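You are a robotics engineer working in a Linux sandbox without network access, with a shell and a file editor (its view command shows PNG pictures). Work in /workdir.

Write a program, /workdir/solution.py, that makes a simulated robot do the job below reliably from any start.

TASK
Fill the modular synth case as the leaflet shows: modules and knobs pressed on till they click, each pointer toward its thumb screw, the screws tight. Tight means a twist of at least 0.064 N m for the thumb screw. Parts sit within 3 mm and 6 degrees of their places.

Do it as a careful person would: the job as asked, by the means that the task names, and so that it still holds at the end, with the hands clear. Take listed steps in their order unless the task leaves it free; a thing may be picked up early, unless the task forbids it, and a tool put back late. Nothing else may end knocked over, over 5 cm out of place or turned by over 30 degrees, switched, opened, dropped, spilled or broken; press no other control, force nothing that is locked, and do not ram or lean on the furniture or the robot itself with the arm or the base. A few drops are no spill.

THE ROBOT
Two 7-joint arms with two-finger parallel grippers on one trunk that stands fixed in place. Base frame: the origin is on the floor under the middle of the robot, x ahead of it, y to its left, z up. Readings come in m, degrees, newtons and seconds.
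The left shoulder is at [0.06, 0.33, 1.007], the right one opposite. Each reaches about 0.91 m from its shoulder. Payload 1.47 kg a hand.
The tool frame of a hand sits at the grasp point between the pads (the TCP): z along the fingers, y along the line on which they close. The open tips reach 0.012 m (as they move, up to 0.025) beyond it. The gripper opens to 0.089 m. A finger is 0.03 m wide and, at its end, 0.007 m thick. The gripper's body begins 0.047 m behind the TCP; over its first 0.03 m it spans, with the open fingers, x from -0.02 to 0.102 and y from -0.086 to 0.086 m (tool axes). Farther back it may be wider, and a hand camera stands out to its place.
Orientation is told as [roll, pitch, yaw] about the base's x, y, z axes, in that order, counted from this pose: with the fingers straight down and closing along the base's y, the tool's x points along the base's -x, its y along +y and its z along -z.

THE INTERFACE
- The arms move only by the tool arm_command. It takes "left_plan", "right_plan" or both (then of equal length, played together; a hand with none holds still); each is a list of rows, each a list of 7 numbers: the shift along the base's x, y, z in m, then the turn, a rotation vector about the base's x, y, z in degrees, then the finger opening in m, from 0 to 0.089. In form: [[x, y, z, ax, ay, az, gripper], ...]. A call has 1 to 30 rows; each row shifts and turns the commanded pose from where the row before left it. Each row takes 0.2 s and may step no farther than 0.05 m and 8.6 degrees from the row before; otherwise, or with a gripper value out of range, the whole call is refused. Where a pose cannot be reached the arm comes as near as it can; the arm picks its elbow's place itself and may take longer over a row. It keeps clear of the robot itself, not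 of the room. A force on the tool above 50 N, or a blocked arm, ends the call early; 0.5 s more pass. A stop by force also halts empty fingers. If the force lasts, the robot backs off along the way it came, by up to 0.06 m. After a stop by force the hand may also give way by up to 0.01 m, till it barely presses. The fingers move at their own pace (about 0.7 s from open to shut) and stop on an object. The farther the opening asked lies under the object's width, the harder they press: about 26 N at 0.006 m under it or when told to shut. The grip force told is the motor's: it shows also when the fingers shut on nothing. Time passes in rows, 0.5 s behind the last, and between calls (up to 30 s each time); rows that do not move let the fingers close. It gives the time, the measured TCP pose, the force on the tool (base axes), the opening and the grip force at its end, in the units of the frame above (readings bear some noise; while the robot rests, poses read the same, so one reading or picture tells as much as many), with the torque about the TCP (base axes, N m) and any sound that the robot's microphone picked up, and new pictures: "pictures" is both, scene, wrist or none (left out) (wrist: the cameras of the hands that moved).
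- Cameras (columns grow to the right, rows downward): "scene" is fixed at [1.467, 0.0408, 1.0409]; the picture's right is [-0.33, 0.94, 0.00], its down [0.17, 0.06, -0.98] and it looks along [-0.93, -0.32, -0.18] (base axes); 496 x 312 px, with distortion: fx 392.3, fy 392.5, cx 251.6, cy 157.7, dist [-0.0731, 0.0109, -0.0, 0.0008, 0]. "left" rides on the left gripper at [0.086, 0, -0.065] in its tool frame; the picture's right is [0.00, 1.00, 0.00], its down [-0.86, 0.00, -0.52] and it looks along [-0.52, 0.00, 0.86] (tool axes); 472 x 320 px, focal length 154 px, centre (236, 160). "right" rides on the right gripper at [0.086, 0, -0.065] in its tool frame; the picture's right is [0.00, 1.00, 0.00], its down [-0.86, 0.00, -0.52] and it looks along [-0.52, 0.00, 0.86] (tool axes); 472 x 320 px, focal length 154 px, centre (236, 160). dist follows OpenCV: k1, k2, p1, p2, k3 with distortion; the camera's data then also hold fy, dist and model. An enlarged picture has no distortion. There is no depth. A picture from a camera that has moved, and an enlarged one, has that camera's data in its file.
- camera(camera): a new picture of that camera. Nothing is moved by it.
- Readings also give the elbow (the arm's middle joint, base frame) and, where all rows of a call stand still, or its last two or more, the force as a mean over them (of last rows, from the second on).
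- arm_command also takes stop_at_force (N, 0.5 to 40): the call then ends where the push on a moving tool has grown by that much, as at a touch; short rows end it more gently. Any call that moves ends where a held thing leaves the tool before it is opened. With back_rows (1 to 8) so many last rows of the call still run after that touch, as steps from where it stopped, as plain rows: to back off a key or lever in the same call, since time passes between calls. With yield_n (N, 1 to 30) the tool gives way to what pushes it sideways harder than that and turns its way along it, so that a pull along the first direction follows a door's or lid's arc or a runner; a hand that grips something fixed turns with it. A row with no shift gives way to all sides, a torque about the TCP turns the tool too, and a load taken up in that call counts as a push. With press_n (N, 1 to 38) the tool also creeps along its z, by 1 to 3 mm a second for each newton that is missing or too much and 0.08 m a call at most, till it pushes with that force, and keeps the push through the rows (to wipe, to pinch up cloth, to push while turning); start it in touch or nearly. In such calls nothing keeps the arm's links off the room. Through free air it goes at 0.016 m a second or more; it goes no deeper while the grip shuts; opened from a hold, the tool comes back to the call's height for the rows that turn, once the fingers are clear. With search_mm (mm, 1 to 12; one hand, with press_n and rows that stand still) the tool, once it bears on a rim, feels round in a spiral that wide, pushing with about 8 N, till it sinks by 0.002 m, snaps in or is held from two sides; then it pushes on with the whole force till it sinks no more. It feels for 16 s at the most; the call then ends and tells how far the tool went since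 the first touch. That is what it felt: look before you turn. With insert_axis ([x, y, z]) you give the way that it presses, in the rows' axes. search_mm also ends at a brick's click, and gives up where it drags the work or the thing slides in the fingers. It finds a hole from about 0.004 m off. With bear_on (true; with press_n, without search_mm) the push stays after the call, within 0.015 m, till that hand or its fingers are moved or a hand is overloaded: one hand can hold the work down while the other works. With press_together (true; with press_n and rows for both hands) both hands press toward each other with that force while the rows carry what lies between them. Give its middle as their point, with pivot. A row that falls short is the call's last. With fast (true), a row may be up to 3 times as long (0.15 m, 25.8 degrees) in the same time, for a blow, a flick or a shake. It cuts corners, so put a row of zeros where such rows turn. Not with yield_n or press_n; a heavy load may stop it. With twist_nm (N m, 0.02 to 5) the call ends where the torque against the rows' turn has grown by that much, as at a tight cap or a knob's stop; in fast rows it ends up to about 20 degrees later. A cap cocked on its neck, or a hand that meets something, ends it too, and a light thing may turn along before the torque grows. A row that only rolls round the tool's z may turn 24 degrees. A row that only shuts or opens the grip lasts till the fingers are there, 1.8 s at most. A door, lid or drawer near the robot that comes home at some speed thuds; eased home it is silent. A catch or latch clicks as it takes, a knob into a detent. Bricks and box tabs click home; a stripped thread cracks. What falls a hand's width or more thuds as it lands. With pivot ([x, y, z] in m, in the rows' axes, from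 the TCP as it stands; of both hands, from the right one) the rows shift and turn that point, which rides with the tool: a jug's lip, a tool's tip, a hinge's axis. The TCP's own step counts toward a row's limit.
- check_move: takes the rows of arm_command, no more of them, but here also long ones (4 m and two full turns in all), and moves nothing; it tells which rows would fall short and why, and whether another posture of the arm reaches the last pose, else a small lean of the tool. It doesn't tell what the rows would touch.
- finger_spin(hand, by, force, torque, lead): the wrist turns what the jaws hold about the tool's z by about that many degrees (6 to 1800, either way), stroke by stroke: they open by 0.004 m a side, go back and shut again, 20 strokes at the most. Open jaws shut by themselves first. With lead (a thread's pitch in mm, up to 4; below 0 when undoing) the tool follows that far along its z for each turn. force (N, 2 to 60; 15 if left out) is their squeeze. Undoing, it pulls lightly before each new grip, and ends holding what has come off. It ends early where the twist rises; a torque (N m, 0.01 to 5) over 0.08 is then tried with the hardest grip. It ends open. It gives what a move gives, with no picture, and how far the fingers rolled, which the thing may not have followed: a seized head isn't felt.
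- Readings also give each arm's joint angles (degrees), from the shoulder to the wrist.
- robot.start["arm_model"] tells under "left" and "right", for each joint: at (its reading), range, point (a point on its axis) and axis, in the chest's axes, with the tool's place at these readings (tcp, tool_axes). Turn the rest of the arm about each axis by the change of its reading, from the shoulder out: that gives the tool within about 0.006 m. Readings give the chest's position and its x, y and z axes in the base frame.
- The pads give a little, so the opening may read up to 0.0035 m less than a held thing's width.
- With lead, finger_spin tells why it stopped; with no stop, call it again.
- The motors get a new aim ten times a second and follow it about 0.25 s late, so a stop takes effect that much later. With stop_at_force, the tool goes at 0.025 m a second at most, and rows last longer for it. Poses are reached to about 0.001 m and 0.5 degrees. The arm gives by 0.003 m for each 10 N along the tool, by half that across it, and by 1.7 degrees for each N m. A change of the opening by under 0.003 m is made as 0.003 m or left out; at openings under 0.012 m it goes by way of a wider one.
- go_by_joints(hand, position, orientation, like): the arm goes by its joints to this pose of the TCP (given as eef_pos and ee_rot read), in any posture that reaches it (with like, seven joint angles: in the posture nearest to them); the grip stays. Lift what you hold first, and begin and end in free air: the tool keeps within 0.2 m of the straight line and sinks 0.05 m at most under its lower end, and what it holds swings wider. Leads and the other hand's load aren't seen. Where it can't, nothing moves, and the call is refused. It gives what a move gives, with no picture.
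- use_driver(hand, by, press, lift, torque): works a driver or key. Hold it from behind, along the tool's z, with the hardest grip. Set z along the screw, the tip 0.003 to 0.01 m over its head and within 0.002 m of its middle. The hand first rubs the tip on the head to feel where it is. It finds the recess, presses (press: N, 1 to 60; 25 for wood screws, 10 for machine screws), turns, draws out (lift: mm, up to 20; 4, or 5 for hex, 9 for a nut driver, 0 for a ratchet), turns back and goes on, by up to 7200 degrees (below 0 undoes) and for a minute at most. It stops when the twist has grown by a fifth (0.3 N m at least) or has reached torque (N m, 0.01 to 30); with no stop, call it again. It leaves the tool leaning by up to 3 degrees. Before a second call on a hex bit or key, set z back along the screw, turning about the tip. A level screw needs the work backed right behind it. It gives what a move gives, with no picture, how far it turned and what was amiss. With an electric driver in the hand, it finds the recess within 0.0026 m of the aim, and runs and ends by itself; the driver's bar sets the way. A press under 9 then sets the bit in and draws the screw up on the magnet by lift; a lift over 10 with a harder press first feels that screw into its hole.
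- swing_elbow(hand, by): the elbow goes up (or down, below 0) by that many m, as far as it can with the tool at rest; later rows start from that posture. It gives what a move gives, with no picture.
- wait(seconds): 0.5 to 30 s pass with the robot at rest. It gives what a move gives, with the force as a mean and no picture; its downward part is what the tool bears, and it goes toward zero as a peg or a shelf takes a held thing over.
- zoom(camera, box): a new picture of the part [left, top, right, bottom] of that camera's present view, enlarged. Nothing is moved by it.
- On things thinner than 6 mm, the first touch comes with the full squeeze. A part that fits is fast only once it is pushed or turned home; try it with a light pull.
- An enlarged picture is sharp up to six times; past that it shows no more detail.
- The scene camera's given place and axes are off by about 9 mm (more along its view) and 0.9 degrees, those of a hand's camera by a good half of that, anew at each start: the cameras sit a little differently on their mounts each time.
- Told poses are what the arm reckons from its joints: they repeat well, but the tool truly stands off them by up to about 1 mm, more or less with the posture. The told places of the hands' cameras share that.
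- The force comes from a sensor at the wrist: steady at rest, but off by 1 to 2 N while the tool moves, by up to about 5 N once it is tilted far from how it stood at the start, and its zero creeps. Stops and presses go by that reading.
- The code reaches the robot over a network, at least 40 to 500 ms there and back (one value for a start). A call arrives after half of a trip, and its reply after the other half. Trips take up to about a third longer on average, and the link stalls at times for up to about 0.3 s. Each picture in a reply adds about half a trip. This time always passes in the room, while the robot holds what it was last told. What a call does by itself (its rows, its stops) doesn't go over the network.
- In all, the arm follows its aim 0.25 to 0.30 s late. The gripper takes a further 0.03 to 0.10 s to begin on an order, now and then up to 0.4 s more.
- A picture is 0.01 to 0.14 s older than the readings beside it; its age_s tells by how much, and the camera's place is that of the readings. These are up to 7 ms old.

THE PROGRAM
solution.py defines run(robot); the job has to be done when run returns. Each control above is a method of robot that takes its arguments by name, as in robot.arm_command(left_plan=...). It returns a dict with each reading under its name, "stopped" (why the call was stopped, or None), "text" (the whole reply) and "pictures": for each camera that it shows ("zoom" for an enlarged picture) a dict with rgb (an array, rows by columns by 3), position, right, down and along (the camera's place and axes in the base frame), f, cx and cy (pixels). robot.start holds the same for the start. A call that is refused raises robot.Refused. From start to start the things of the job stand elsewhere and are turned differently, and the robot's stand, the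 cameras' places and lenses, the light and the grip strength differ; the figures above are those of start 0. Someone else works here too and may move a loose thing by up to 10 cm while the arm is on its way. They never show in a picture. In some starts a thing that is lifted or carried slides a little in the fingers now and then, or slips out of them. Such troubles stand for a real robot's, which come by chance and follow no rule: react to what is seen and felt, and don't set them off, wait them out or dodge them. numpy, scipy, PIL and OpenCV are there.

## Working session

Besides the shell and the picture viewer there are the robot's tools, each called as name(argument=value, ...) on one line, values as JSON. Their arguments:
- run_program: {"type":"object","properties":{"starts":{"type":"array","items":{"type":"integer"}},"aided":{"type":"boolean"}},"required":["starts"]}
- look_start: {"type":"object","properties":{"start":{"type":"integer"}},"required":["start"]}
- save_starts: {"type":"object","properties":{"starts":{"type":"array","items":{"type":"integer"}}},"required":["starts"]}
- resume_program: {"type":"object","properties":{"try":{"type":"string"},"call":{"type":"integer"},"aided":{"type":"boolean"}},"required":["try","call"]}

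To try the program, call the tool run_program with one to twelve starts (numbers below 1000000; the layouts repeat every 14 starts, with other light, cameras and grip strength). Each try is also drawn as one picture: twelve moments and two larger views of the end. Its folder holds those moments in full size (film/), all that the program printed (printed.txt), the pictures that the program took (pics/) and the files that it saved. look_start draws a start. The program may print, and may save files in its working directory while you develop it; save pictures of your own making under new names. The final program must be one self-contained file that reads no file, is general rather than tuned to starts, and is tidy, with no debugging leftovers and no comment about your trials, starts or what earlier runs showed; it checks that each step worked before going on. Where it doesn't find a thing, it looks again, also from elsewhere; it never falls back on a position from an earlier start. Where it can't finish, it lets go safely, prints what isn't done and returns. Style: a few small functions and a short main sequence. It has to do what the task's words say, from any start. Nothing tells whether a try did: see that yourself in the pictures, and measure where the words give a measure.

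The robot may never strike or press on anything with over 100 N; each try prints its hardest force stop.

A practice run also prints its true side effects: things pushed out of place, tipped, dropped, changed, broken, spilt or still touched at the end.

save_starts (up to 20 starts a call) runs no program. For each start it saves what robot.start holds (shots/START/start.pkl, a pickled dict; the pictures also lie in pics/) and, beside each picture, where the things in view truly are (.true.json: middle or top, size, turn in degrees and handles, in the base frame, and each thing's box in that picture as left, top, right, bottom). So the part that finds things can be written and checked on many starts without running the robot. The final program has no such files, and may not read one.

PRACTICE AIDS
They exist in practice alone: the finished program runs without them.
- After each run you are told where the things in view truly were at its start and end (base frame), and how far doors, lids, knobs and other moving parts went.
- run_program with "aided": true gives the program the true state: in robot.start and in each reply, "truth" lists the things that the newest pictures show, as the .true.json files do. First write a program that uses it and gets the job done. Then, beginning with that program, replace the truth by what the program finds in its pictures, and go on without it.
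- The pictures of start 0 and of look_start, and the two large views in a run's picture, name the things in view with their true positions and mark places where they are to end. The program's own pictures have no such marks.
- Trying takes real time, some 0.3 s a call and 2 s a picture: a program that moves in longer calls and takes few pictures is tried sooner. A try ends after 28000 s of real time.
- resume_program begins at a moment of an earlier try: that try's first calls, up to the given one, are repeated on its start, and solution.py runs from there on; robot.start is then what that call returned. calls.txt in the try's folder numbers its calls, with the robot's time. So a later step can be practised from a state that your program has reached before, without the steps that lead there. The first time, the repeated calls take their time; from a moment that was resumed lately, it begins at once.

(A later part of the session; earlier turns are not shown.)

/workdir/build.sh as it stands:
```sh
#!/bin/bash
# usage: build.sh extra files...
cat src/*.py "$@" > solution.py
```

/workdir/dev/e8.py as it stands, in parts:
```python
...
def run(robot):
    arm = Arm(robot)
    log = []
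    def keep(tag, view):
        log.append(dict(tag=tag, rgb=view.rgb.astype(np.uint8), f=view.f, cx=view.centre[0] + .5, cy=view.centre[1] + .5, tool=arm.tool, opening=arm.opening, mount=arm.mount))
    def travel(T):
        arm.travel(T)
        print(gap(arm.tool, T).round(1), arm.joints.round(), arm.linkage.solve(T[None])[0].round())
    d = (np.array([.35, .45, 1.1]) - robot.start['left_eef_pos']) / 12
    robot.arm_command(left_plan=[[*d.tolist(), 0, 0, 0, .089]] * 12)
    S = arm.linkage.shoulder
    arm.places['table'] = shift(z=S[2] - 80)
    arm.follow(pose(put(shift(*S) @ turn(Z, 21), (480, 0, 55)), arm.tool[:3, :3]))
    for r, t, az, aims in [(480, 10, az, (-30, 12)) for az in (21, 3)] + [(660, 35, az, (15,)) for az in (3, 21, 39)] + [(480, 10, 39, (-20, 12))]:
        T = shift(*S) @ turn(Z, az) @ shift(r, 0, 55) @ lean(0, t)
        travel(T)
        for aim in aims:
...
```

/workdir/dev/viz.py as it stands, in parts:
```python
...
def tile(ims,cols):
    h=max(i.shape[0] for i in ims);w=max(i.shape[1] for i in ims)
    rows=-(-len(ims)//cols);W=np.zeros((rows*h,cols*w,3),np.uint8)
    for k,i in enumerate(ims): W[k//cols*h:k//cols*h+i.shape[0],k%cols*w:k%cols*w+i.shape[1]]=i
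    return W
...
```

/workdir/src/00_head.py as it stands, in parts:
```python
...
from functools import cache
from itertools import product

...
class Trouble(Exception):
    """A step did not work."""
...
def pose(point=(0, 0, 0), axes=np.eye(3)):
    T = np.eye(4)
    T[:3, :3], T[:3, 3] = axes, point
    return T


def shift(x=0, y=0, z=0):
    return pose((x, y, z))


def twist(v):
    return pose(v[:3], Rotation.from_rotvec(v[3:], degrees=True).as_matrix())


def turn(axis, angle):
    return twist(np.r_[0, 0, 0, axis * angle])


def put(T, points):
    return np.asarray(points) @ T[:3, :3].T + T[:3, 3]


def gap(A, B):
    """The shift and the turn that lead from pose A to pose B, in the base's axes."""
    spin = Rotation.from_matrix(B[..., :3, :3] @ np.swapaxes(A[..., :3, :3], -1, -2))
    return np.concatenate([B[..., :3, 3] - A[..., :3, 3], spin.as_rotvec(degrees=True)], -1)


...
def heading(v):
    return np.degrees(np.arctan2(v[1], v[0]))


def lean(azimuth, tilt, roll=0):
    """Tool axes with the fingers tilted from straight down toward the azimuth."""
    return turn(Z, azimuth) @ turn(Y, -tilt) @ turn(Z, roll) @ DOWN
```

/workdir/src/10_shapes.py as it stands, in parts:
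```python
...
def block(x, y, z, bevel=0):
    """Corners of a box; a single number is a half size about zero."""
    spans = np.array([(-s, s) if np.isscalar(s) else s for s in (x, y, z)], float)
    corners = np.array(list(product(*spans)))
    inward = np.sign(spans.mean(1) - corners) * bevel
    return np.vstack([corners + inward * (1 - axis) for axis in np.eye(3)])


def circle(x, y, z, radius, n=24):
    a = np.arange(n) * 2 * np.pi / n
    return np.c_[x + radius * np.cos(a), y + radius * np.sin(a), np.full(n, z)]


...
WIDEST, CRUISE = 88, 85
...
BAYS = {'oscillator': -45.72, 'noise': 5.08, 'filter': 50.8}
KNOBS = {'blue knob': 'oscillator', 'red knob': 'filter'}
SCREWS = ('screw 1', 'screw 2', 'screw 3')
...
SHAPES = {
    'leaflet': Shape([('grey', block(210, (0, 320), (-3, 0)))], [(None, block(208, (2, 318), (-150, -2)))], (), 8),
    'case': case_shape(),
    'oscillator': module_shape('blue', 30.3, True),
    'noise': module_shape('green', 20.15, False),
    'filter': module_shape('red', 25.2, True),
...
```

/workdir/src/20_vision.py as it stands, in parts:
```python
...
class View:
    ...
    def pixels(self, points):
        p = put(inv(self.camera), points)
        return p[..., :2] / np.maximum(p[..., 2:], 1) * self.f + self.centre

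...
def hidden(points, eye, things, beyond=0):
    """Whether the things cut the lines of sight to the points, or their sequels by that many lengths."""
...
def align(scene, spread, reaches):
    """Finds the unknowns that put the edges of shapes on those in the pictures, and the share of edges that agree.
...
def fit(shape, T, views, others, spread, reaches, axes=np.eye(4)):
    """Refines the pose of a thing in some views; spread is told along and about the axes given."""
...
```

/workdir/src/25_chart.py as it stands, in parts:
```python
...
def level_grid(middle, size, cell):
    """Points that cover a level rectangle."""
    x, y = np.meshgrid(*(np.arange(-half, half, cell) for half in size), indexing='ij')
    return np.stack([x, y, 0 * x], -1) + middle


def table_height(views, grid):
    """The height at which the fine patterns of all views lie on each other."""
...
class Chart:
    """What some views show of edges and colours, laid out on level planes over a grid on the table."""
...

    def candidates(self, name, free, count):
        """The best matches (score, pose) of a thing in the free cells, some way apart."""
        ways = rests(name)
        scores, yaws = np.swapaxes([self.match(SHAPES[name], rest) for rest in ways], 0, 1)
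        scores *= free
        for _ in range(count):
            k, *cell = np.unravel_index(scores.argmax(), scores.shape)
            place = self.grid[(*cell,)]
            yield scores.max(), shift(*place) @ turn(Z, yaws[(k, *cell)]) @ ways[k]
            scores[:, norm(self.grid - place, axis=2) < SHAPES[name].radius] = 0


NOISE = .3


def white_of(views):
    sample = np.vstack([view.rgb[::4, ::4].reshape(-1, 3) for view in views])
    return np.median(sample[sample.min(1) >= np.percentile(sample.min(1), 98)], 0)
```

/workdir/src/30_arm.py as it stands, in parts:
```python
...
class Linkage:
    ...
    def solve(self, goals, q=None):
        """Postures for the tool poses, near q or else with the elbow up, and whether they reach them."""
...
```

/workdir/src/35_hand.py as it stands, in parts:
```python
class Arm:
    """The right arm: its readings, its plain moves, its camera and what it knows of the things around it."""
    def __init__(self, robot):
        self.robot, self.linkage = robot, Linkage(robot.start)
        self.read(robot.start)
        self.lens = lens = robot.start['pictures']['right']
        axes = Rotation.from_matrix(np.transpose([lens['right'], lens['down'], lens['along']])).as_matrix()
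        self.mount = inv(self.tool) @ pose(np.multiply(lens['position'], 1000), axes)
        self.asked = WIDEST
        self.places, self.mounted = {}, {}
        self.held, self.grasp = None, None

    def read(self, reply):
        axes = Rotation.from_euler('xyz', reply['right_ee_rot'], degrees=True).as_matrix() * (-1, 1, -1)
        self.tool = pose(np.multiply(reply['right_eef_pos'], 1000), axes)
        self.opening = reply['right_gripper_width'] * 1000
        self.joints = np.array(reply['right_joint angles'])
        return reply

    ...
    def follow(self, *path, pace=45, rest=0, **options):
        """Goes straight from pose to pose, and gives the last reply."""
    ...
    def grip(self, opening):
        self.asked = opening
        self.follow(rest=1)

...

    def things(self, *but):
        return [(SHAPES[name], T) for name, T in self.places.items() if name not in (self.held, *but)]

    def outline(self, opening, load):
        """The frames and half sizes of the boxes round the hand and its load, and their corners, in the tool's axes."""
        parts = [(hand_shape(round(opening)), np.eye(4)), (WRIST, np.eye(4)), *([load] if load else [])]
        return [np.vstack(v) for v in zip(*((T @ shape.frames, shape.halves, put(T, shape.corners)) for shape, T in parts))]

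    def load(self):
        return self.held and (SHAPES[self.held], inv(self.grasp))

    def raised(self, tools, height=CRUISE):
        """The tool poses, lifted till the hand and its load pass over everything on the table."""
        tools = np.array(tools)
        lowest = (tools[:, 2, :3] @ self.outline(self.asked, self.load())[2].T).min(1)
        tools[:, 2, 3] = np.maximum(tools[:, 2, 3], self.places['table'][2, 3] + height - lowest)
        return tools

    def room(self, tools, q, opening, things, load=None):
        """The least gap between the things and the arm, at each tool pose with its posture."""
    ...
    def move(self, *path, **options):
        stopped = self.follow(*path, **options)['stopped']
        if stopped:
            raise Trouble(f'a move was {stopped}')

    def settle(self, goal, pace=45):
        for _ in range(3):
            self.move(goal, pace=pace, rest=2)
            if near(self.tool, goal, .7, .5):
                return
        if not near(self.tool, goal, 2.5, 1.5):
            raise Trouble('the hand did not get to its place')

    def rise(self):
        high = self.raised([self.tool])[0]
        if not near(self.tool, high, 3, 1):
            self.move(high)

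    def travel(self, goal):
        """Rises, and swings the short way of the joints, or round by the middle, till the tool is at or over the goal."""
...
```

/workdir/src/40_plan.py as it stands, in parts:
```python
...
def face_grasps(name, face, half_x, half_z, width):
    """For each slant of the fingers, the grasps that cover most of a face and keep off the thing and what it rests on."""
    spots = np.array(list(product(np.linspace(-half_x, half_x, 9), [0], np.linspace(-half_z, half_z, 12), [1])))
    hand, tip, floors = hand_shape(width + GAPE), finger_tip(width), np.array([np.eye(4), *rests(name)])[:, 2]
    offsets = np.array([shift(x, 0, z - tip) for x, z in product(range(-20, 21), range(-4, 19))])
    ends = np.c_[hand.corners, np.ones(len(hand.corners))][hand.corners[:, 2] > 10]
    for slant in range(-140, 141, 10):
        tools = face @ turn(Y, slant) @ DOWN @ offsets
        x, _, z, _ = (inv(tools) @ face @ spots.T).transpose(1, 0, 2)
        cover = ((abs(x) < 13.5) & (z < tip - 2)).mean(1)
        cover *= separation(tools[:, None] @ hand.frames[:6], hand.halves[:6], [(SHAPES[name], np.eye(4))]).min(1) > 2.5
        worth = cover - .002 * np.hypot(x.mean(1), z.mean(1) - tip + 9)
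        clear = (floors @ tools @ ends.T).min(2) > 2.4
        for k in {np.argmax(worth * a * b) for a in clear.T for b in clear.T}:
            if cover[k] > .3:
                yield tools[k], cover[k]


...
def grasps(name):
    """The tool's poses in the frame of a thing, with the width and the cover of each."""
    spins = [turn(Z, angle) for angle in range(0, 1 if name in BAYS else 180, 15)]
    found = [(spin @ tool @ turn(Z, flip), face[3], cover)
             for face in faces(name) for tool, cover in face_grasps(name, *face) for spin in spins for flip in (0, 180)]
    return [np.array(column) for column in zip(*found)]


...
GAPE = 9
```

```bash
cd /workdir && sed -i 's/for slant in range(-140, 141, 10):/for slant in range(-140, 141, 5 if name in BAYS else 10):/' src/40_plan.py && python - <<'EOF'
s=open('/workdir/src/35_hand.py').read()
s=s.replace('''        self.places, self.mounted = {}, {}
        self.held, self.grasp = None, None
''','''        self.places, self.bases, self.misses = {}, {}, []
        self.held = self.grasp = self.white = self.grid = self.bench = None
''')
s=s.replace('''    def things(self, *but):
        return [(SHAPES[name], T) for name, T in self.places.items() if name not in (self.held, *but)]
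''','''    def things(self, *but):
        return [(SHAPES[name], T) for name, T in self.places.items() if name not in (self.held, *but)]

    def riders(self, name):
        """The things that sit on a thing, and those that sit on them."""
        return [rider for child, base in self.bases.items() if base == name for rider in (child, *self.riders(child))]

    def note(self, name, T):
        """Records the new place of a thing and of its riders."""
        for rider in self.riders(name):
            self.places[rider] = T @ inv(self.places[name]) @ self.places[rider]
        self.places[name] = T
''')
s+="\n\n"
open('/workdir/src/35_hand.py','w').write(s)
s=open('/workdir/src/25_chart.py').read()
s=s.replace("def candidates(self, name, free, count):","def candidates(self, name, free, apart):")
s=s.replace("for _ in range(count):","while scores.max() > .1:")
s=s.replace("yield scores.max(), shift","yield shift")
s=s.replace("< SHAPES[name].radius] = 0","< apart] = 0").replace("The best matches (score, pose) of a thing in the free cells, some way apart.","The poses at which a thing matches in the free cells, some way apart, the best first.")
s=s.replace("NOISE = .3\n\n\n","").replace("NOISE",".3")
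open('/workdir/src/25_chart.py','w').write(s)
s=open('/workdir/src/00_head.py').read()
s=s.replace("from itertools import product","from itertools import islice, product")
open('/workdir/src/00_head.py','w').write(s)
EOF
cat > src/45_look.py <<'EOF'
# ---------------------------------------------------------------- looking

def survey(arm):
    """Pictures of the whole workplace, taken from above everything that stands there."""
    views = []
    for azimuth, radius, tilt, aims in SURVEY:
        arm.travel(shift(*arm.linkage.shoulder) @ turn(Z, azimuth) @ shift(radius, 0, 55) @ lean(0, tilt))
        views += [arm.view((arm.tool @ arm.mount)[:3, 3] + put(turn(Z, azimuth), (aim, 0, -100)), 43) for aim in aims]
    return views


def finger_views(arm):
    """Pictures of the open and of the nearly shut fingers."""
    arm.travel(shift(*arm.linkage.shoulder) @ turn(Z, 45) @ shift(700, 0, -40) @ lean(20, 45))
    arm.grip(WIDEST)
    views = [arm.view(put(arm.tool, (0, y, 4)), 19) for y in (-44, 44)]
    arm.grip(20)
    arm.follow(rest=2)
    views.append(arm.view(put(arm.tool, (0, 0, 19)), 21))
    arm.grip(WIDEST)
    return views


def calibrate(arm, fingers, views, names=()):
    """Corrects the camera's place on the hand, by the fingers and by some things in the views; gives how much higher those are."""
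    def scene(x):
        things = [(SHAPES[name], arm.places[name] @ twist(np.r_[u, v, x[6], 0, 0, yaw])) for name, (u, v, yaw) in zip(names, x[7:].reshape(-1, 3))]
        sights = [(view, *view.hand, []) for view in fingers] + [(view, *thing, [view.hand]) for view in views for thing in things]
        return [(view, shape, view.camera @ inv(view.camera @ twist(x[:6])) @ T, others) for view, shape, T, others in sights]

    reaches = (4, 3, 2, 1.5, 1, .6, .4) if names else (12, 8, 8, 4, 4, 2, 2, 1, 1, .5, .5, .3)
    x, share = align(scene, [5, 5, 5, .4, .4, .4] + [3] * (1 + 3 * len(names)), reaches)
    if share < .35:
        raise Trouble('the camera could not be calibrated')
    arm.mount = arm.mount @ twist(x[:6])
    for view in (*fingers, *views):
        view.camera = view.camera @ twist(x[:6])
    return x[6]


def open_cells(arm, name, grid):
    """The cells in which the middle of a thing may lie: within reach, and clear of the other things."""
    covered = hidden(grid.reshape(-1, 3) + 3 * Z, 1e5 * Z, arm.things(name, *arm.riders(name))).reshape(grid.shape[:2])
    margin = 1 + 2 * int(6 / norm(grid[0, 1] - grid[0, 0]))
    return (cv2.dilate(covered.astype(np.uint8), np.ones((margin, margin))) == 0) & (norm((grid - arm.linkage.shoulder)[..., :2], axis=2) < 900)


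def best_fit(arm, name, starts, views, spread=ON_LEVEL, axes=np.eye(4)):
    """The pose that fits best, of those reached from the starts, and the share of its edges that agree."""
    reaches = (2, 1.5, 1, .6) if SHAPES[name].radius < 30 else (4, 3, 2, 1, .6)
    others = arm.things(name, 'table', 'wall') + [(SHAPES[n], arm.tool @ inv(arm.grasp)) for n in {arm.held} - {None, name}]
    return max((fit(SHAPES[name], T, views, others, spread, reaches, axes) for T in starts), key=lambda found: found[1], default=(None, 0))


def take_stock(arm, views, names):
    """Finds things that rest on the table, roughly; passes over the spots where a close look did not bear them out."""
    chart = Chart(views, arm.grid, arm.white)
    before = {name: arm.places.pop(name, None) for name in names}
    for name in names:
        free = open_cells(arm, name, arm.grid)
        for shape, spot in arm.misses:
            free &= (shape is not SHAPES[name]) | (norm((arm.grid - spot)[..., :2], axis=2) > 15)
        T = next(chart.candidates(name, free, 0), None)
        if T is not None and name == 'case':
            T, _ = best_fit(arm, name, [T, T @ turn(Z, 180)], views)
        if before[name] is not None:
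            arm.places[name] = before[name]
        if T is not None:
            arm.note(name, T)


def close_view(arm, name, side=0):
    """Goes to where the camera looks down on a thing, from some side, and takes a picture of it."""
    shape = SHAPES[name]
    middle = put(arm.places[name], shape.middle)
    azimuth, back = heading(middle - arm.linkage.shoulder), shift(-40, 0, -110 - shape.radius / 3)
    tools = arm.raised([shift(*middle) @ lean(azimuth + a, tilt, side) @ back for tilt in (15, 0, 30, 45, 60) for a in (0, -45)])
    q, good = arm.linkage.solve(tools)
    good &= arm.room(tools, q, arm.opening, arm.things()) > 15
    if not good.any():
        raise Trouble(f'the camera cannot get over the {name}')
    arm.travel(tools[good][0])
    return arm.view(middle, shape.radius + 20)


def recognise(arm, name, view):
    """Whether a close view shows a thing near its recorded place, which is then corrected."""
    shape, T = SHAPES[name], arm.places[name]
    if name in arm.bases:
        return refit(arm, name, view, (1, 1, 3, 1, 1, 3))
    middle = np.r_[put(T, shape.middle)[:2], arm.grid[0, 0, 2]]
    grid = level_grid(middle, [shape.radius + 25] * 2, 1 if shape.radius < 30 else 2)
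    free = open_cells(arm, name, grid) & (norm(grid - middle, axis=2) < 30)
    starts = list(islice(Chart([view], grid, arm.white).candidates(name, free, shape.radius / 12), 5))
    if name in ('case', 'block'):
        starts = [start @ turn(Z, flip) for start in starts[:1] for flip in (0, 180)]
    if name == 'block':
        starts = [start for start in starts if start[:3, 0] @ T[:3, 0] > 0]
    T, share = best_fit(arm, name, starts, [view])
    if share > .55:
        arm.note(name, T)
    return share > .55


def refit(arm, name, view, spread=ON_LEVEL):
    """Whether a view shows a thing at its recorded place, which is then corrected."""
    T, share = best_fit(arm, name, [arm.places[name]], [view], spread)
    if share > .55:
        arm.note(name, T)
    return share > .55


def locate(arm, name):
    """Measures the place of a thing; looks from another side and searches the table again where it is not found."""
    for attempt in range(4):
        if name in arm.places:
            if any(recognise(arm, name, close_view(arm, name, side)) for side in (0, 60)):
                return
            arm.misses += [(SHAPES[name], put(arm.places[name], SHAPES[name].middle))] * (attempt > 0)
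        arm.bases.pop(name, None)
        take_stock(arm, survey(arm), [n for n in LOOSE if n not in arm.bases])
    raise Trouble(f'the {name} was not found')


def check_hold(arm):
    """Measures how the held thing sits in the fingers."""
    shape, T = SHAPES[arm.held], arm.tool @ inv(arm.grasp)
    view = arm.view(put(T, shape.middle), shape.radius + 8)
    pads = arm.tool @ shift(z=18)
    starts = [pads @ shift(x, 0, z) @ turn(Y, a) @ inv(pads) @ T for x, z, a in SLIDES]
    T, share = best_fit(arm, arm.held, starts, [view], (3, .3, 3, 1.5, 8, 3), arm.tool)
    if share < .5:
        raise Trouble(f'the {arm.held} does not sit well in the fingers')
    arm.grasp = inv(T) @ arm.tool


EOF
python - <<'EOF'
s=open('/workdir/src/45_look.py').read()
s=s.replace('''looking

''','''looking

SURVEY = ((21, 480, 10, (-30, 12)), (3, 480, 10, (-30, 12)), (3, 660, 35, (15,)), (21, 660, 35, (15,)), (39, 660, 35, (15,)),
          (39, 480, 10, (-20, 12)))
LOOSE = ('case', *BAYS, 'block', *KNOBS, *SCREWS)
ON_LEVEL = (3, 3, .5, .3, .3, 5)
SLIDES = ((0, 0, 0), (0, 3, 0), (3, 0, 0), (-3, 0, 0), (0, 0, 7), (0, 0, -7))


''',1)
open('/workdir/src/45_look.py','w').write(s)
EOF
cat > src/50_skills.py <<'EOF'
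# ---------------------------------------------------------------- handling

def lower(arm, goal, force=6):
    """Goes gently to a pose, and gives how far short of it a touch stopped the hand."""
    touched = arm.follow(goal, pace=5, rest=2, stop_at_force=force)['stopped']
    return norm(gap(arm.tool, goal)[:3]) if touched else 0


def pick(arm, name, grasp):
    """Takes hold of a thing, after a last look at it from just above."""
    tool, width, _ = (column[grasp] for column in grasps(name))
    arm.travel(arm.places[name] @ tool)
    arm.grip(width + GAPE)
    arm.settle(shift(z=35) @ arm.places[name] @ tool, 20)
    before = arm.places[name]
    view = arm.view(put(before, SHAPES[name].middle), SHAPES[name].radius + 10)
    if not refit(arm, name, view, (1.5, 1.5, .5, .3, .3, 2)):
        raise Trouble(f'the {name} is no longer where it was')
    if lower(arm, arm.places[name] @ tool) > 2:
        raise Trouble(f'the hand met something on its way to the {name}')
    arm.grip(0)
    if not -4.5 < arm.opening - width < 2:
        raise Trouble(f'the fingers did not get the {name}')
    arm.held, arm.grasp = name, inv(arm.places[name]) @ arm.tool


def release(arm, base):
    """Lets go of the held thing where it is, and rises."""
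    name, arm.held = arm.held, None
    arm.note(name, arm.tool @ inv(arm.grasp))
    arm.bases.pop(name, None)
    if base != 'table':
        arm.bases[name] = base
    arm.grip(arm.opening + GAPE)
    arm.follow(shift(z=25) @ arm.tool, pace=10)
    arm.rise()


def hover(arm, base, seat):
    """Brings the held thing over its seat, looks at both, and gives the tool's pose for having it in the seat."""
    above = shift(z=48 if arm.held in BAYS else 24)
    arm.travel(arm.places[base] @ seat @ arm.grasp)
    check_hold(arm)
    arm.settle(above @ arm.places[base] @ seat @ arm.grasp, 20)
    if base != 'table':
        view = arm.view(put(arm.places[base], SHAPES[base].middle), SHAPES[base].radius)
        if not refit(arm, base, view):
            raise Trouble(f'the {base} is no longer where it was')
        check_hold(arm)
    goal = arm.places[base] @ seat @ arm.grasp
    arm.settle(above @ goal, 10)
    return goal


def set_down(arm, base, seat):
    """Puts the held thing on the table or into the block."""
    goal = hover(arm, base, seat)
    if lower(arm, shift(z=-1 if base == 'table' else 0) @ goal, 4) > 4:
        raise Trouble(f'the {arm.held} did not get down on the {base}')
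    name = arm.held
    release(arm, base)
    arm.note(name, arm.places[base] @ seat)


def deliver(arm, name, goals):
    """Takes a thing, setting it down and taking it anew as needed, till it hangs over a goal; gives the tool's pose there."""
    for _ in range(5):
        locate(arm, name)
        grasp, (base, seat), last = plan(arm, name, goals)
        pick(arm, name, grasp)
        arm.move(shift(z=15) @ arm.tool, pace=5)
        if last:
            return hover(arm, base, seat)
        set_down(arm, base, seat)
    raise Trouble(f'the {name} was taken anew too often')


def press(arm, force, search):
    """Pushes the held thing straight down, feeling for its hole; tells whether it clicked."""
    reply = arm.follow(rest=2, press_n=force, search_mm=search, insert_axis=[0, 0, -1])
    return bool(reply.get('heard'))


def mount(arm, name):
    locate(arm, 'case')
    goal = deliver(arm, name, [('case', shift(BAYS[name], 0, 8))])
    lower(arm, shift(z=12) @ goal, 4)
    clicked = press(arm, 22, 4)
    release(arm, 'case')
    locate(arm, name)
    print(name, clicked, gap(arm.places['case'] @ shift(BAYS[name], 0, 8), arm.places[name]).round(1))


EOF
cat > src/60_main.py <<'EOF'
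# ---------------------------------------------------------------- the job

def get_ready(arm):
    """Parks the left hand, calibrates the camera, and finds the table and what stands on it."""
    shoulder = arm.linkage.shoulder
    step = (np.array([.35, .45, 1.1]) - arm.robot.start['left_eef_pos']) / 16
    arm.robot.arm_command(left_plan=[[*step.tolist(), 0, 0, 0, WIDEST / 1000]] * 16)
    arm.places['table'] = shift(z=shoulder[2] - 80)
    arm.follow(pose(put(shift(*shoulder) @ turn(Z, 21), (480, 0, 55)), arm.tool[:3, :3]))
    fingers, views = finger_views(arm), survey(arm)
    calibrate(arm, fingers, views)
    arm.white, arm.grid = white_of(views), level_grid(shoulder + (620, 170, 0), (330, 440), 2.5)
    arm.grid[..., 2] = arm.places['table'][2, 3] = table_height(views, arm.grid)
    take_stock(arm, views, ('leaflet', *LOOSE))
    arm.places['wall'] = shift(*arm.places['leaflet'][:3, 3]) @ turn(Z, 90 * round(heading(arm.places['leaflet'][:, 0]) / 90))
    arm.grid[..., 2] = arm.places['table'][2, 3] = arm.places['case'][2, 3] + calibrate(arm, fingers, views, ('case', 'block'))
    arm.bench = ConvexHull(np.vstack([put(arm.places[name], SHAPES[name].corners) for name in LOOSE if name in arm.places])[:, :2]).equations


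def run(robot):
    arm = Arm(robot)
    get_ready(arm)
    for name in BAYS:
        mount(arm, name)
EOF
cat > dev/trace.py <<'EOF'


# ---- development tracing
import time as _time, traceback as _tb, pickle as _pickle
np.set_printoptions(precision=1, suppress=True, linewidth=220)
_S = dict(n=0, calls=0, clock=0, log=[], ims=[])
def _say(*a): _S['log'].append(f"[{_S['calls']} t{_S['clock']:.0f}] " + ' '.join(str(v) for v in a))
class _Robot:
    def __init__(s, r): s._r = r; s.start = r.start; s.Refused = r.Refused
    def __getattr__(s, k):
        f = getattr(s._r, k)
        def g(**a):
            _S['calls'] += 1
            r = f(**a); _S['clock'] = r.get('clock', _S['clock'])
            opts = {n: v for n, v in a.items() if 'plan' not in n}
            if k != 'zoom' and (r.get('stopped') or r.get('heard') or k != 'arm_command' or 'press_n' in a):
                _say('  *', k, opts, '| stop:', r.get('stopped'), '| heard:', r.get('heard'), 'F', r.get('right_contact_force'), 'T', r.get('right_torque'), 'p', r.get('right_eef_pos'), 'w', r.get('right_gripper_width'), 'q', r.get('right_joint angles'),
                     {n: v for n, v in r.items() if not n.startswith(('left', 'right', 'chest')) and n not in ('text', 'pictures', 'clock', 'stopped', 'heard', 'truth')})
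            return r
        return g
def _wrap(name):
    f = globals()[name]
    def g(arm, *a, **k):
        _say(name, *[v if isinstance(v, (str, int, float, np.integer)) else '' for v in a], 'q', arm.joints.round())
        try: return f(arm, *a, **k)
        except Trouble as e:
            if not hasattr(e, 'told'): _say('!! TROUBLE', e); e.told = 1; _S.setdefault('troubles', []).append(f"[{_S['calls']}] {e}")
            raise
    globals()[name] = g
for _n in ('survey', 'locate', 'set_down', 'release', 'mount', 'fasten', 'fit_knob', 'bring_case', 'rake', 'recover'):
    if _n in globals(): _wrap(_n)
_best_fit = best_fit
def best_fit(arm, name, starts, views, *a, **k):
    T, share = _best_fit(arm, name, starts, views, *a, **k)
    ref = arm.tool @ inv(arm.grasp) if name == arm.held else arm.places.get(name)
    _S['n'] += 1
    if T is None: _say('  fit', _S['n'], name, 'no candidate')
    else: _say('  fit', _S['n'], name, 'held' * (name == arm.held), f'{share:.2f}', put(T, SHAPES[name].middle), 'd', '' if ref is None else gap(ref @ shift(*SHAPES[name].middle), T @ shift(*SHAPES[name].middle)))
    if len(views) == 1:
        v = views[0]; im = np.ascontiguousarray(v.rgb.astype(np.uint8))
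        if T is not None:
            for u, w in v.pixels(put(T, outline(SHAPES[name], T, v.camera[:3, 3], [v.hand])[:, 0])):
                if abs(u) < 3000 and abs(w) < 3000: cv2.circle(im, (int(u * 8), int(w * 8)), 7, (255, 0, 255), -1, cv2.LINE_AA, 3)
        cv2.putText(im, f"{_S['n']} {name} {share:.2f}", (4, 16), 0, .55, (255, 255, 0), 2)
        _S['ims'].append(dict(n=_S['n'], name=name, jpg=cv2.imencode('.jpg', im[..., ::-1])[1], raw=cv2.imencode('.jpg', v.rgb.astype(np.uint8)[..., ::-1], [1, 95])[1], f=v.f, centre=v.centre, camera=v.camera, tool=arm.tool, opening=arm.opening,
                              T=T, starts=list(starts), args=a, places=dict(arm.places), held=arm.held, grasp=arm.grasp, white=arm.white, share=share))
    return T, share
_plan = plan
def plan(arm, name, goals, *a, **k):
    t = _time.time()
    r = g, (base, seat), last = _plan(arm, name, goals, *a, **k)
    G, w, c = [v[g] for v in grasps(name)]; A = arm.places[name] @ G; B = arm.places[base] @ seat @ G
    tl = lambda T: round(np.degrees(np.arccos(np.clip(-T[2, 2], -1, 1))))
    _say('plan', name, f'w{w:.0f} c{c:.2f} t{tl(A)}@{heading(A[:3,2]):.0f} > t{tl(B)}@{heading(B[:3,2]):.0f}', base, B[:3, 3], last, f'{_time.time() - t:.1f}s')
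    return r
_run = run
def run(robot):
    try: _run(_Robot(robot))
    except Exception as e:
        _say(_tb.format_exc()); print('EXC', repr(e)[:200])
    print('troubles:', _S.get('troubles'), 'clock', _S['clock'], 'calls', _S['calls'])
    open('trace.txt', 'w').write('\n'.join(_S['log']) + '\n')
    _pickle.dump(_S['ims'], open('ims.pkl', 'wb'))
EOF
cat > dev/show.py <<'EOF'
import sys,pickle,cv2,glob,numpy as np
sys.path.insert(0,'/workdir/dev')
from viz import tile
ims=[]
args=sys.argv[1:]
run=None
for a in args:
    if a.startswith('r'):
        run=pickle.load(open(glob.glob(f'/workdir/runs/{int(a[1:]):03d}_*/ims.pkl')[0],'rb')) if '_' not in a else pickle.load(open(f'/workdir/runs/{int(a[1:].split("_")[0]):03d}_start{a.split("_")[1]}/ims.pkl','rb'))
    else:
        lo,hi=(map(int,a.split(':')) if ':' in a else (int(a),int(a)))
        ims+=[cv2.imdecode(i['jpg'],1) for i in run if lo<=i['n']<=hi]
cv2.imwrite('/workdir/pics/a.png',tile(ims[:20],min(4,len(ims))))
EOF
./build.sh dev/trace.py && python -c "import solution"
```

```text
(no output)
```

run_program(starts=[11,1])

```text
start 11: the program ran to its end; ended at 230 s after 104 calls; force stops 0; side effects: none; picture: runs/014_start11/film.png
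truly, at the start (base frame, m): modular synth case middle [0.687, -0.316, 0.752], turned 88.0 degrees; oscillator module middle [0.671, -0.089, 0.756], turned -177.0 degrees; noise module middle [0.882, -0.22, 0.75], turned 51.0 degrees; filter module middle [0.545, -0.163, 0.756], turned -179.0 degrees; thumb screw middle [0.432, -0.412, 0.738], turned 162.0 degrees; thumb screw middle [0.498, -0.425, 0.738], turned 116.0 degrees; thumb screw middle [0.552, -0.31, 0.738], turned -13.0 degrees; blue knob middle [0.545, -0.431, 0.738], turned -17.0 degrees; red knob middle [0.545, -0.272, 0.738], turned 171.0 degrees; screw block middle [0.525, -0.372, 0.738], turned 180.0 degrees; modular synth leaflet middle [0.704, -0.57, 0.863], turned 178.0 degrees
truly, at the end (base frame, m): modular synth case middle [0.685, -0.317, 0.752], turned 88.0 degrees; oscillator module middle [0.684, -0.363, 0.764], turned 89.0 degrees; noise module middle [0.684, -0.312, 0.766], turned 89.0 degrees; filter module middle [0.687, -0.266, 0.764], turned 88.0 degrees; thumb screw middle [0.432, -0.412, 0.738], turned 162.0 degrees; thumb screw middle [0.498, -0.425, 0.738], turned 116.0 degrees; thumb screw middle [0.552, -0.31, 0.738], turned -13.0 degrees; blue knob middle [0.545, -0.431, 0.738], turned -17.0 degrees; red knob middle [0.545, -0.272, 0.738], turned 171.0 degrees; screw block middle [0.525, -0.372, 0.738], turned 180.0 degrees; modular synth leaflet middle [0.704, -0.57, 0.863], turned 178.0 degrees; scrap tray middle [1.025, -0.375, 0.742], turned 180.0 degrees
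oscillator True [-0.6  0.1 -0.1  0.1  0.   0.4]
noise False [-1.8 -0.7  1.1  0.8 -1.8  0.4]
filter True [-0.3 -0.5 -1.2 -0.1  0.1  0.1]
troubles: None clock 229.3 calls 104

start 1: the program ran to its end; ended at 108 s after 59 calls; force stops 0; side effects: none; picture: runs/014_start1/film.png
truly, at the start (base frame, m): modular synth case middle [0.744, -0.173, 0.752], turned -169.0 degrees; oscillator module middle [0.559, -0.117, 0.756], turned -179.0 degrees; noise module middle [0.93, -0.301, 0.756], turned -180.0 degrees; filter module middle [0.486, -0.121, 0.756], turned -180.0 degrees; thumb screw middle [0.475, -0.331, 0.738], turned 64.0 degrees; thumb screw middle [0.589, -0.328, 0.738], turned -140.0 degrees; thumb screw middle [0.528, -0.02, 0.738], turned -18.0 degrees; blue knob middle [0.772, -0.345, 0.738], turned -62.0 degrees; red knob middle [0.708, -0.346, 0.738], turned 49.0 degrees; modular synth leaflet middle [0.69, -0.484, 0.863], turned 180.0 degrees; screw block middle [0.525, -0.272, 0.738], turned 180.0 degrees
truly, at the end (base frame, m): modular synth case middle [0.744, -0.173, 0.752], turned -169.0 degrees; oscillator module middle [0.79, -0.165, 0.765], turned -169.0 degrees; noise module middle [0.951, -0.232, 0.756], turned 177.0 degrees; filter module middle [0.486, -0.121, 0.756], turned -180.0 degrees; thumb screw middle [0.475, -0.331, 0.738], turned 64.0 degrees; thumb screw middle [0.589, -0.328, 0.738], turned -140.0 degrees; thumb screw middle [0.528, -0.02, 0.738], turned -18.0 degrees; blue knob middle [0.772, -0.345, 0.738], turned -62.0 degrees; red knob middle [0.708, -0.346, 0.738], turned 49.0 degrees; scrap tray middle [1.025, -0.275, 0.742], turned 180.0 degrees; thumb nut middle [1.118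, -0.149, 0.842], turned 180.0 degrees; valve middle [1.17, -0.149, 0.791], turned 180.0 degrees; preamp leaflet middle [1.16, -0.48, 0.863], turned 180.0 degrees; valve guard middle [1.2, -0.149, 0.83], turned 180.0 degrees; valve preamp middle [1.2, -0.167, 0.787], turned 180.0 degrees; modular synth leaflet middle [0.69, -0.484, 0.863], turned 180.0 degrees
oscillator True [ 0.3  0.2 -0.6 -0.3  0.9  0.1]
EXC Trouble('the noise is no longer where it was')
troubles: ['[59] the noise is no longer where it was'] clock 108.1 calls 59
```

```bash
cd /workdir && ls && wc -l src/*.py && cat src/00_head.py src/10_shapes.py
```

```text
build.sh
dev
lst.py
mont.py
pics
runs
shots
solution.py
src
start0
   64 src/00_head.py
  156 src/10_shapes.py
  101 src/20_vision.py
  116 src/25_chart.py
   62 src/30_arm.py
  142 src/35_hand.py
   89 src/40_plan.py
  143 src/45_look.py
   93 src/50_skills.py
   24 src/60_main.py
  990 total
"""Fills the modular synth case with the right arm. Lengths are in mm, angles in degrees."""
from functools import cache
from itertools import islice, product

import cv2
import numpy as np
from numpy.linalg import inv, norm
from scipy.ndimage import gaussian_filter1d
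from scipy.spatial import ConvexHull
from scipy.spatial.transform import Rotation


class Trouble(Exception):
    """A step did not work."""


# ---------------------------------------------------------------- poses

X, Y, Z = np.eye(3)
DOWN = np.diag([1., -1, -1, 1])


def pose(point=(0, 0, 0), axes=np.eye(3)):
    T = np.eye(4)
    T[:3, :3], T[:3, 3] = axes, point
    return T


def shift(x=0, y=0, z=0):
    return pose((x, y, z))


def twist(v):
    return pose(v[:3], Rotation.from_rotvec(v[3:], degrees=True).as_matrix())


def turn(axis, angle):
    return twist(np.r_[0, 0, 0, axis * angle])


def put(T, points):
    return np.asarray(points) @ T[:3, :3].T + T[:3, 3]


def gap(A, B):
    """The shift and the turn that lead from pose A to pose B, in the base's axes."""
    spin = Rotation.from_matrix(B[..., :3, :3] @ np.swapaxes(A[..., :3, :3], -1, -2))
    return np.concatenate([B[..., :3, 3] - A[..., :3, 3], spin.as_rotvec(degrees=True)], -1)


def near(A, B, distance, angle):
    d = gap(A, B)
    return norm(d[:3]) < distance and norm(d[3:]) < angle


def heading(v):
    return np.degrees(np.arctan2(v[1], v[0]))


def lean(azimuth, tilt, roll=0):
    """Tool axes with the fingers tilted from straight down toward the azimuth."""
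    return turn(Z, azimuth) @ turn(Y, -tilt) @ turn(Z, roll) @ DOWN


# ---------------------------------------------------------------- shapes

def block(x, y, z, bevel=0):
    """Corners of a box; a single number is a half size about zero."""
    spans = np.array([(-s, s) if np.isscalar(s) else s for s in (x, y, z)], float)
    corners = np.array(list(product(*spans)))
    inward = np.sign(spans.mean(1) - corners) * bevel
    return np.vstack([corners + inward * (1 - axis) for axis in np.eye(3)])


def circle(x, y, z, radius, n=24):
    a = np.arange(n) * 2 * np.pi / n
    return np.c_[x + radius * np.cos(a), y + radius * np.sin(a), np.full(n, z)]


def lathe(*profile, y=0):
    return np.vstack([circle(0, y, z, radius) for radius, z in profile])


def line(a, b, step=3, faces=(Z, -Z)):
    """Edge samples: place, direction and the normals of the two faces that meet there."""
    a, b = np.array(a, float), np.array(b, float)
    n = max(1, round(norm(b - a) / step))
    places = a + (np.arange(n)[:, None] + .5) / n * (b - a)
    return np.stack([places, *(np.tile(v, (n, 1)) for v in ((b - a) / norm(b - a), *faces))], 1)


def loop(points, step=3):
    return np.vstack([line(a, b, step) for a, b in zip(points, np.roll(points, 1, 0))])


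class Shape:
    """Convex solids (colour, corners), with the edges of the sharp ones and with the marks that are printed on them."""

    def __init__(self, sharp, blunt=(), marks=(), step=3):
        self.colours, hulls = zip(*((colour, ConvexHull(corners)) for colour, corners in (*sharp, *blunt)))
        self.planes = [np.unique(h.equations.round(6), axis=0) for h in hulls]
        self.frames = np.array([pose((h.max_bound + h.min_bound) / 2) for h in hulls])
        self.halves = np.array([(h.max_bound - h.min_bound) / 2 for h in hulls])
        self.corners = np.vstack([h.points[h.vertices] for h in hulls])
        self.middle = (self.corners.max(0) + self.corners.min(0)) / 2
        self.radius = norm(self.corners - self.middle, axis=1).max()
        edges = [np.zeros((0, 4, 3)), *marks]
        for hull in hulls[:len(sharp)]:
            normals = hull.equations[:, :3]
            for (i, k), j in np.ndenumerate(hull.neighbors):
                if i < j and normals[i] @ normals[j] < .9999:
                    edges.append(line(*hull.points[np.delete(hull.simplices[i], k)], step, normals[[i, j]]))
        self.edges = np.vstack(edges)

    def crossings(self, starts, ends):
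        """Where the lines from the starts (0) to the ends (1) enter and leave each solid."""
        spans = []
        for planes in self.planes:
            outside = starts @ planes[:, :3].T + planes[:, 3] + .15
            rate = (ends - starts) @ planes[:, :3].T + 1e-9
            spans.append([np.where(rate < 0, -outside / rate, -np.inf).max(1), np.where(rate > 0, -outside / rate, np.inf).min(1)])
        return np.swapaxes(spans, 0, 1)


def case_shape():
    marks = [loop(circle(x, SCREW_Y, 38, 1.65, 12)) for x in BAYS.values()]
    for s in (1, -1):
        marks += [line((-72, s * y, 38), (72, s * y, 38), 4) for y in (48.6, 66.7)]
        marks += [loop(circle(s * x, -51.3, 40.2, 4.65, 12)) for x in (85, 98.2)]
        marks += [line((s * 76.4, y - 7, 40), (s * 76.4, y + 7, 40)) for y in (57, -57)]
    cheeks = [('brown', block(x, 69, (0, 44), 1)) for x in ((-119, -107), (107, 119))]
    walls = [('grey', block(107, y, (0, 38))) for y in ((-66.7, -48.5), (48.5, 66.7))]
    walls += [('black', block(x, 64.2, (0, 40))) for x in ((-107, -76.4), (76.4, 107))]
    walls += [(None, block((x - 2, x + 2), 48.5, (0, 34))) for x in DIVIDERS] + [(None, block(107, 60, (0, 8)))]
    return Shape(cheeks, walls, marks, 4)


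def module_shape(colour, half, shaft):
    sharp = [('grey', block(half - 2.6, 45, (0, 30))), (colour, block(half, 64.25, (30, 31.7))),
             ('black', block(13, (-26, -14), (31, 52), .9))]
    marks = [loop(circle(0, SCREW_Y, 31.7, 2.5, 12))]
    marks += [loop(circle(s * half * .44, -51.3, 31.8, 4.65, 12)) for s in (1, -1)]
    return Shape(sharp, [('grey', lathe((3, 32), (3, 46), y=SHAFT_Y))] * shaft, marks)


def knob_shape(colour):
    marks = [line((x, 0, 17.1), (x, 9.2, 17.1), .6) for x in (-.85, .85)] + [loop(circle(0, 0, 17, 9.2))]
    return Shape([(colour, lathe((10, 0), (9.2, 17)))], [('grey', block(.9, (0, 9.2), (16, 17.2)))], marks, 2)


def finger_shape(x, y, z, radius):
    """A flat piece of a finger, its end at z with rounded corners."""
    rim = np.vstack([circle(s * (x - radius), z - radius, 0, radius, 16) for s in (1, -1)])[:, :2]
    return np.array([(u, v, w) for (u, w), v in product([*rim, (x, z - 38), (-x, z - 38)], y)])


def finger_tip(opening):
    """How far the finger tips reach beyond the TCP."""
    return np.sqrt(55 ** 2 - (opening / 2 - 9) ** 2) - 29.7


@cache
def hand_shape(opening):
    y, z = opening / 2, finger_tip(opening)
    sharp, blunt = [], [block(26, 52, (-80, -46)), block(38, 52, (-150, -80)), block((-60, -30), 18, (-119, -80))]
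    for side in ((1, 1, 1), (1, -1, 1)):
        sharp += [side * finger_shape(half, (y + a, y + b), z - back, r) for half, a, b, back, r in FINGER]
        blunt += [side * block(15, (y + 2, y + 20), (z - 66, z - 38)), side * block(8, (y + 15, y + 43), (z - 88, z - 46))]
    return Shape([('black', s) for s in sharp], [('black', s) for s in blunt], (), 1)


FINGER = [(14.6, 0, 1.5, 1, 3), (16, 1.5, 6.9, 0, 4), (8.5, 6.9, 12.9, 7.5, 7)]
WIDEST, CRUISE = 88, 85
MIDDLE_POSTURE = np.array([25, 10, 0, 100, 0, 70])
SCREW_Y, SHAFT_Y, DIVIDERS = 56, 18, (-15.24, 25.4)
BAYS = {'oscillator': -45.72, 'noise': 5.08, 'filter': 50.8}
KNOBS = {'blue knob': 'oscillator', 'red knob': 'filter'}
SCREWS = ('screw 1', 'screw 2', 'screw 3')
SCREW = [('grey', lathe((7, 0), (8, 1), (8, 12), (7, 13))), ('steel', lathe((.9, -8), (1.9, -6.6), (1.9, 0)))]
SHAPES = {
    'leaflet': Shape([('grey', block(210, (0, 320), (-3, 0)))], [(None, block(208, (2, 318), (-150, -2)))], (), 8),
    'case': case_shape(),
    'oscillator': module_shape('blue', 30.3, True),
    'noise': module_shape('green', 20.15, False),
    'filter': module_shape('red', 25.2, True),
    'block': Shape([('brown', block(54, 18, (0, 16)))], (), [loop(circle(x, 0, 16, 2.6, 12)) for x in (-36, 0, 36)]),
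    **{name: knob_shape(name.split()[0]) for name in KNOBS},
    **dict.fromkeys(SCREWS, Shape(SCREW, step=1)),
    'wall': Shape([], [(None, block(2000, (205, 700), 2000))]),
    'table': Shape([], [(None, block(2000, 2000, (-500, -3)))]),
}
WRIST = Shape([], [(None, s) for s in (block((70, 110), 22, (-100, -60)), block((30, 95), 10, (-150, -90)), block(44, 44, (-250, -150)))])


def separation(frames, halves, things):
    """The least gap between each box (frame, half sizes) and the things (shape, pose); below zero they overlap."""
    others = np.vstack([T @ shape.frames for shape, T in things])
    sizes = np.vstack([shape.halves for shape, _ in things])
    M = inv(others) @ frames[..., None, :, :]
    R, t = M[..., :3, :3], M[..., :3, 3]
    a, b = np.broadcast_to(halves[..., None, :], t.shape), np.broadcast_to(sizes, t.shape)
    gaps = (abs(t) - b - (abs(R) * a[..., None, :]).sum(-1)).max(-1)
    close = gaps < 20
    own = R[close].transpose(0, 2, 1)
    axes = np.concatenate([own, np.cross(np.eye(3)[:, None], own[:, None]).reshape(-1, 9, 3)], 1)
    spans = abs(axes @ t[close][..., None]) - abs(axes) @ b[close][..., None] - abs(axes @ R[close]) @ a[close][..., None]
    lengths = norm(axes, axis=2)
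    gaps[close] = np.maximum(gaps[close], np.where(lengths > .05, spans[..., 0] / (lengths + 1e-9), -99).max(1))
    return gaps.min(-1)


def rests(name):
    """The ways in which a thing can rest on the table."""
    tilts = {'leaflet': [turn(X, 56)], **dict.fromkeys(SCREWS, [turn(Y, 90)]),
             **dict.fromkeys(BAYS, [turn(Y, a) for a in (0, 85, -85)])}.get(name, [np.eye(4)])
    shape = SHAPES[name]
    lowest = [put(T, shape.corners)[:, 2].min() if name != 'leaflet' else 0 for T in tilts]
    return [shift(*-put(T, shape.middle)[:2] * (name != 'leaflet'), -z) @ T for T, z in zip(tilts, lowest)]
```

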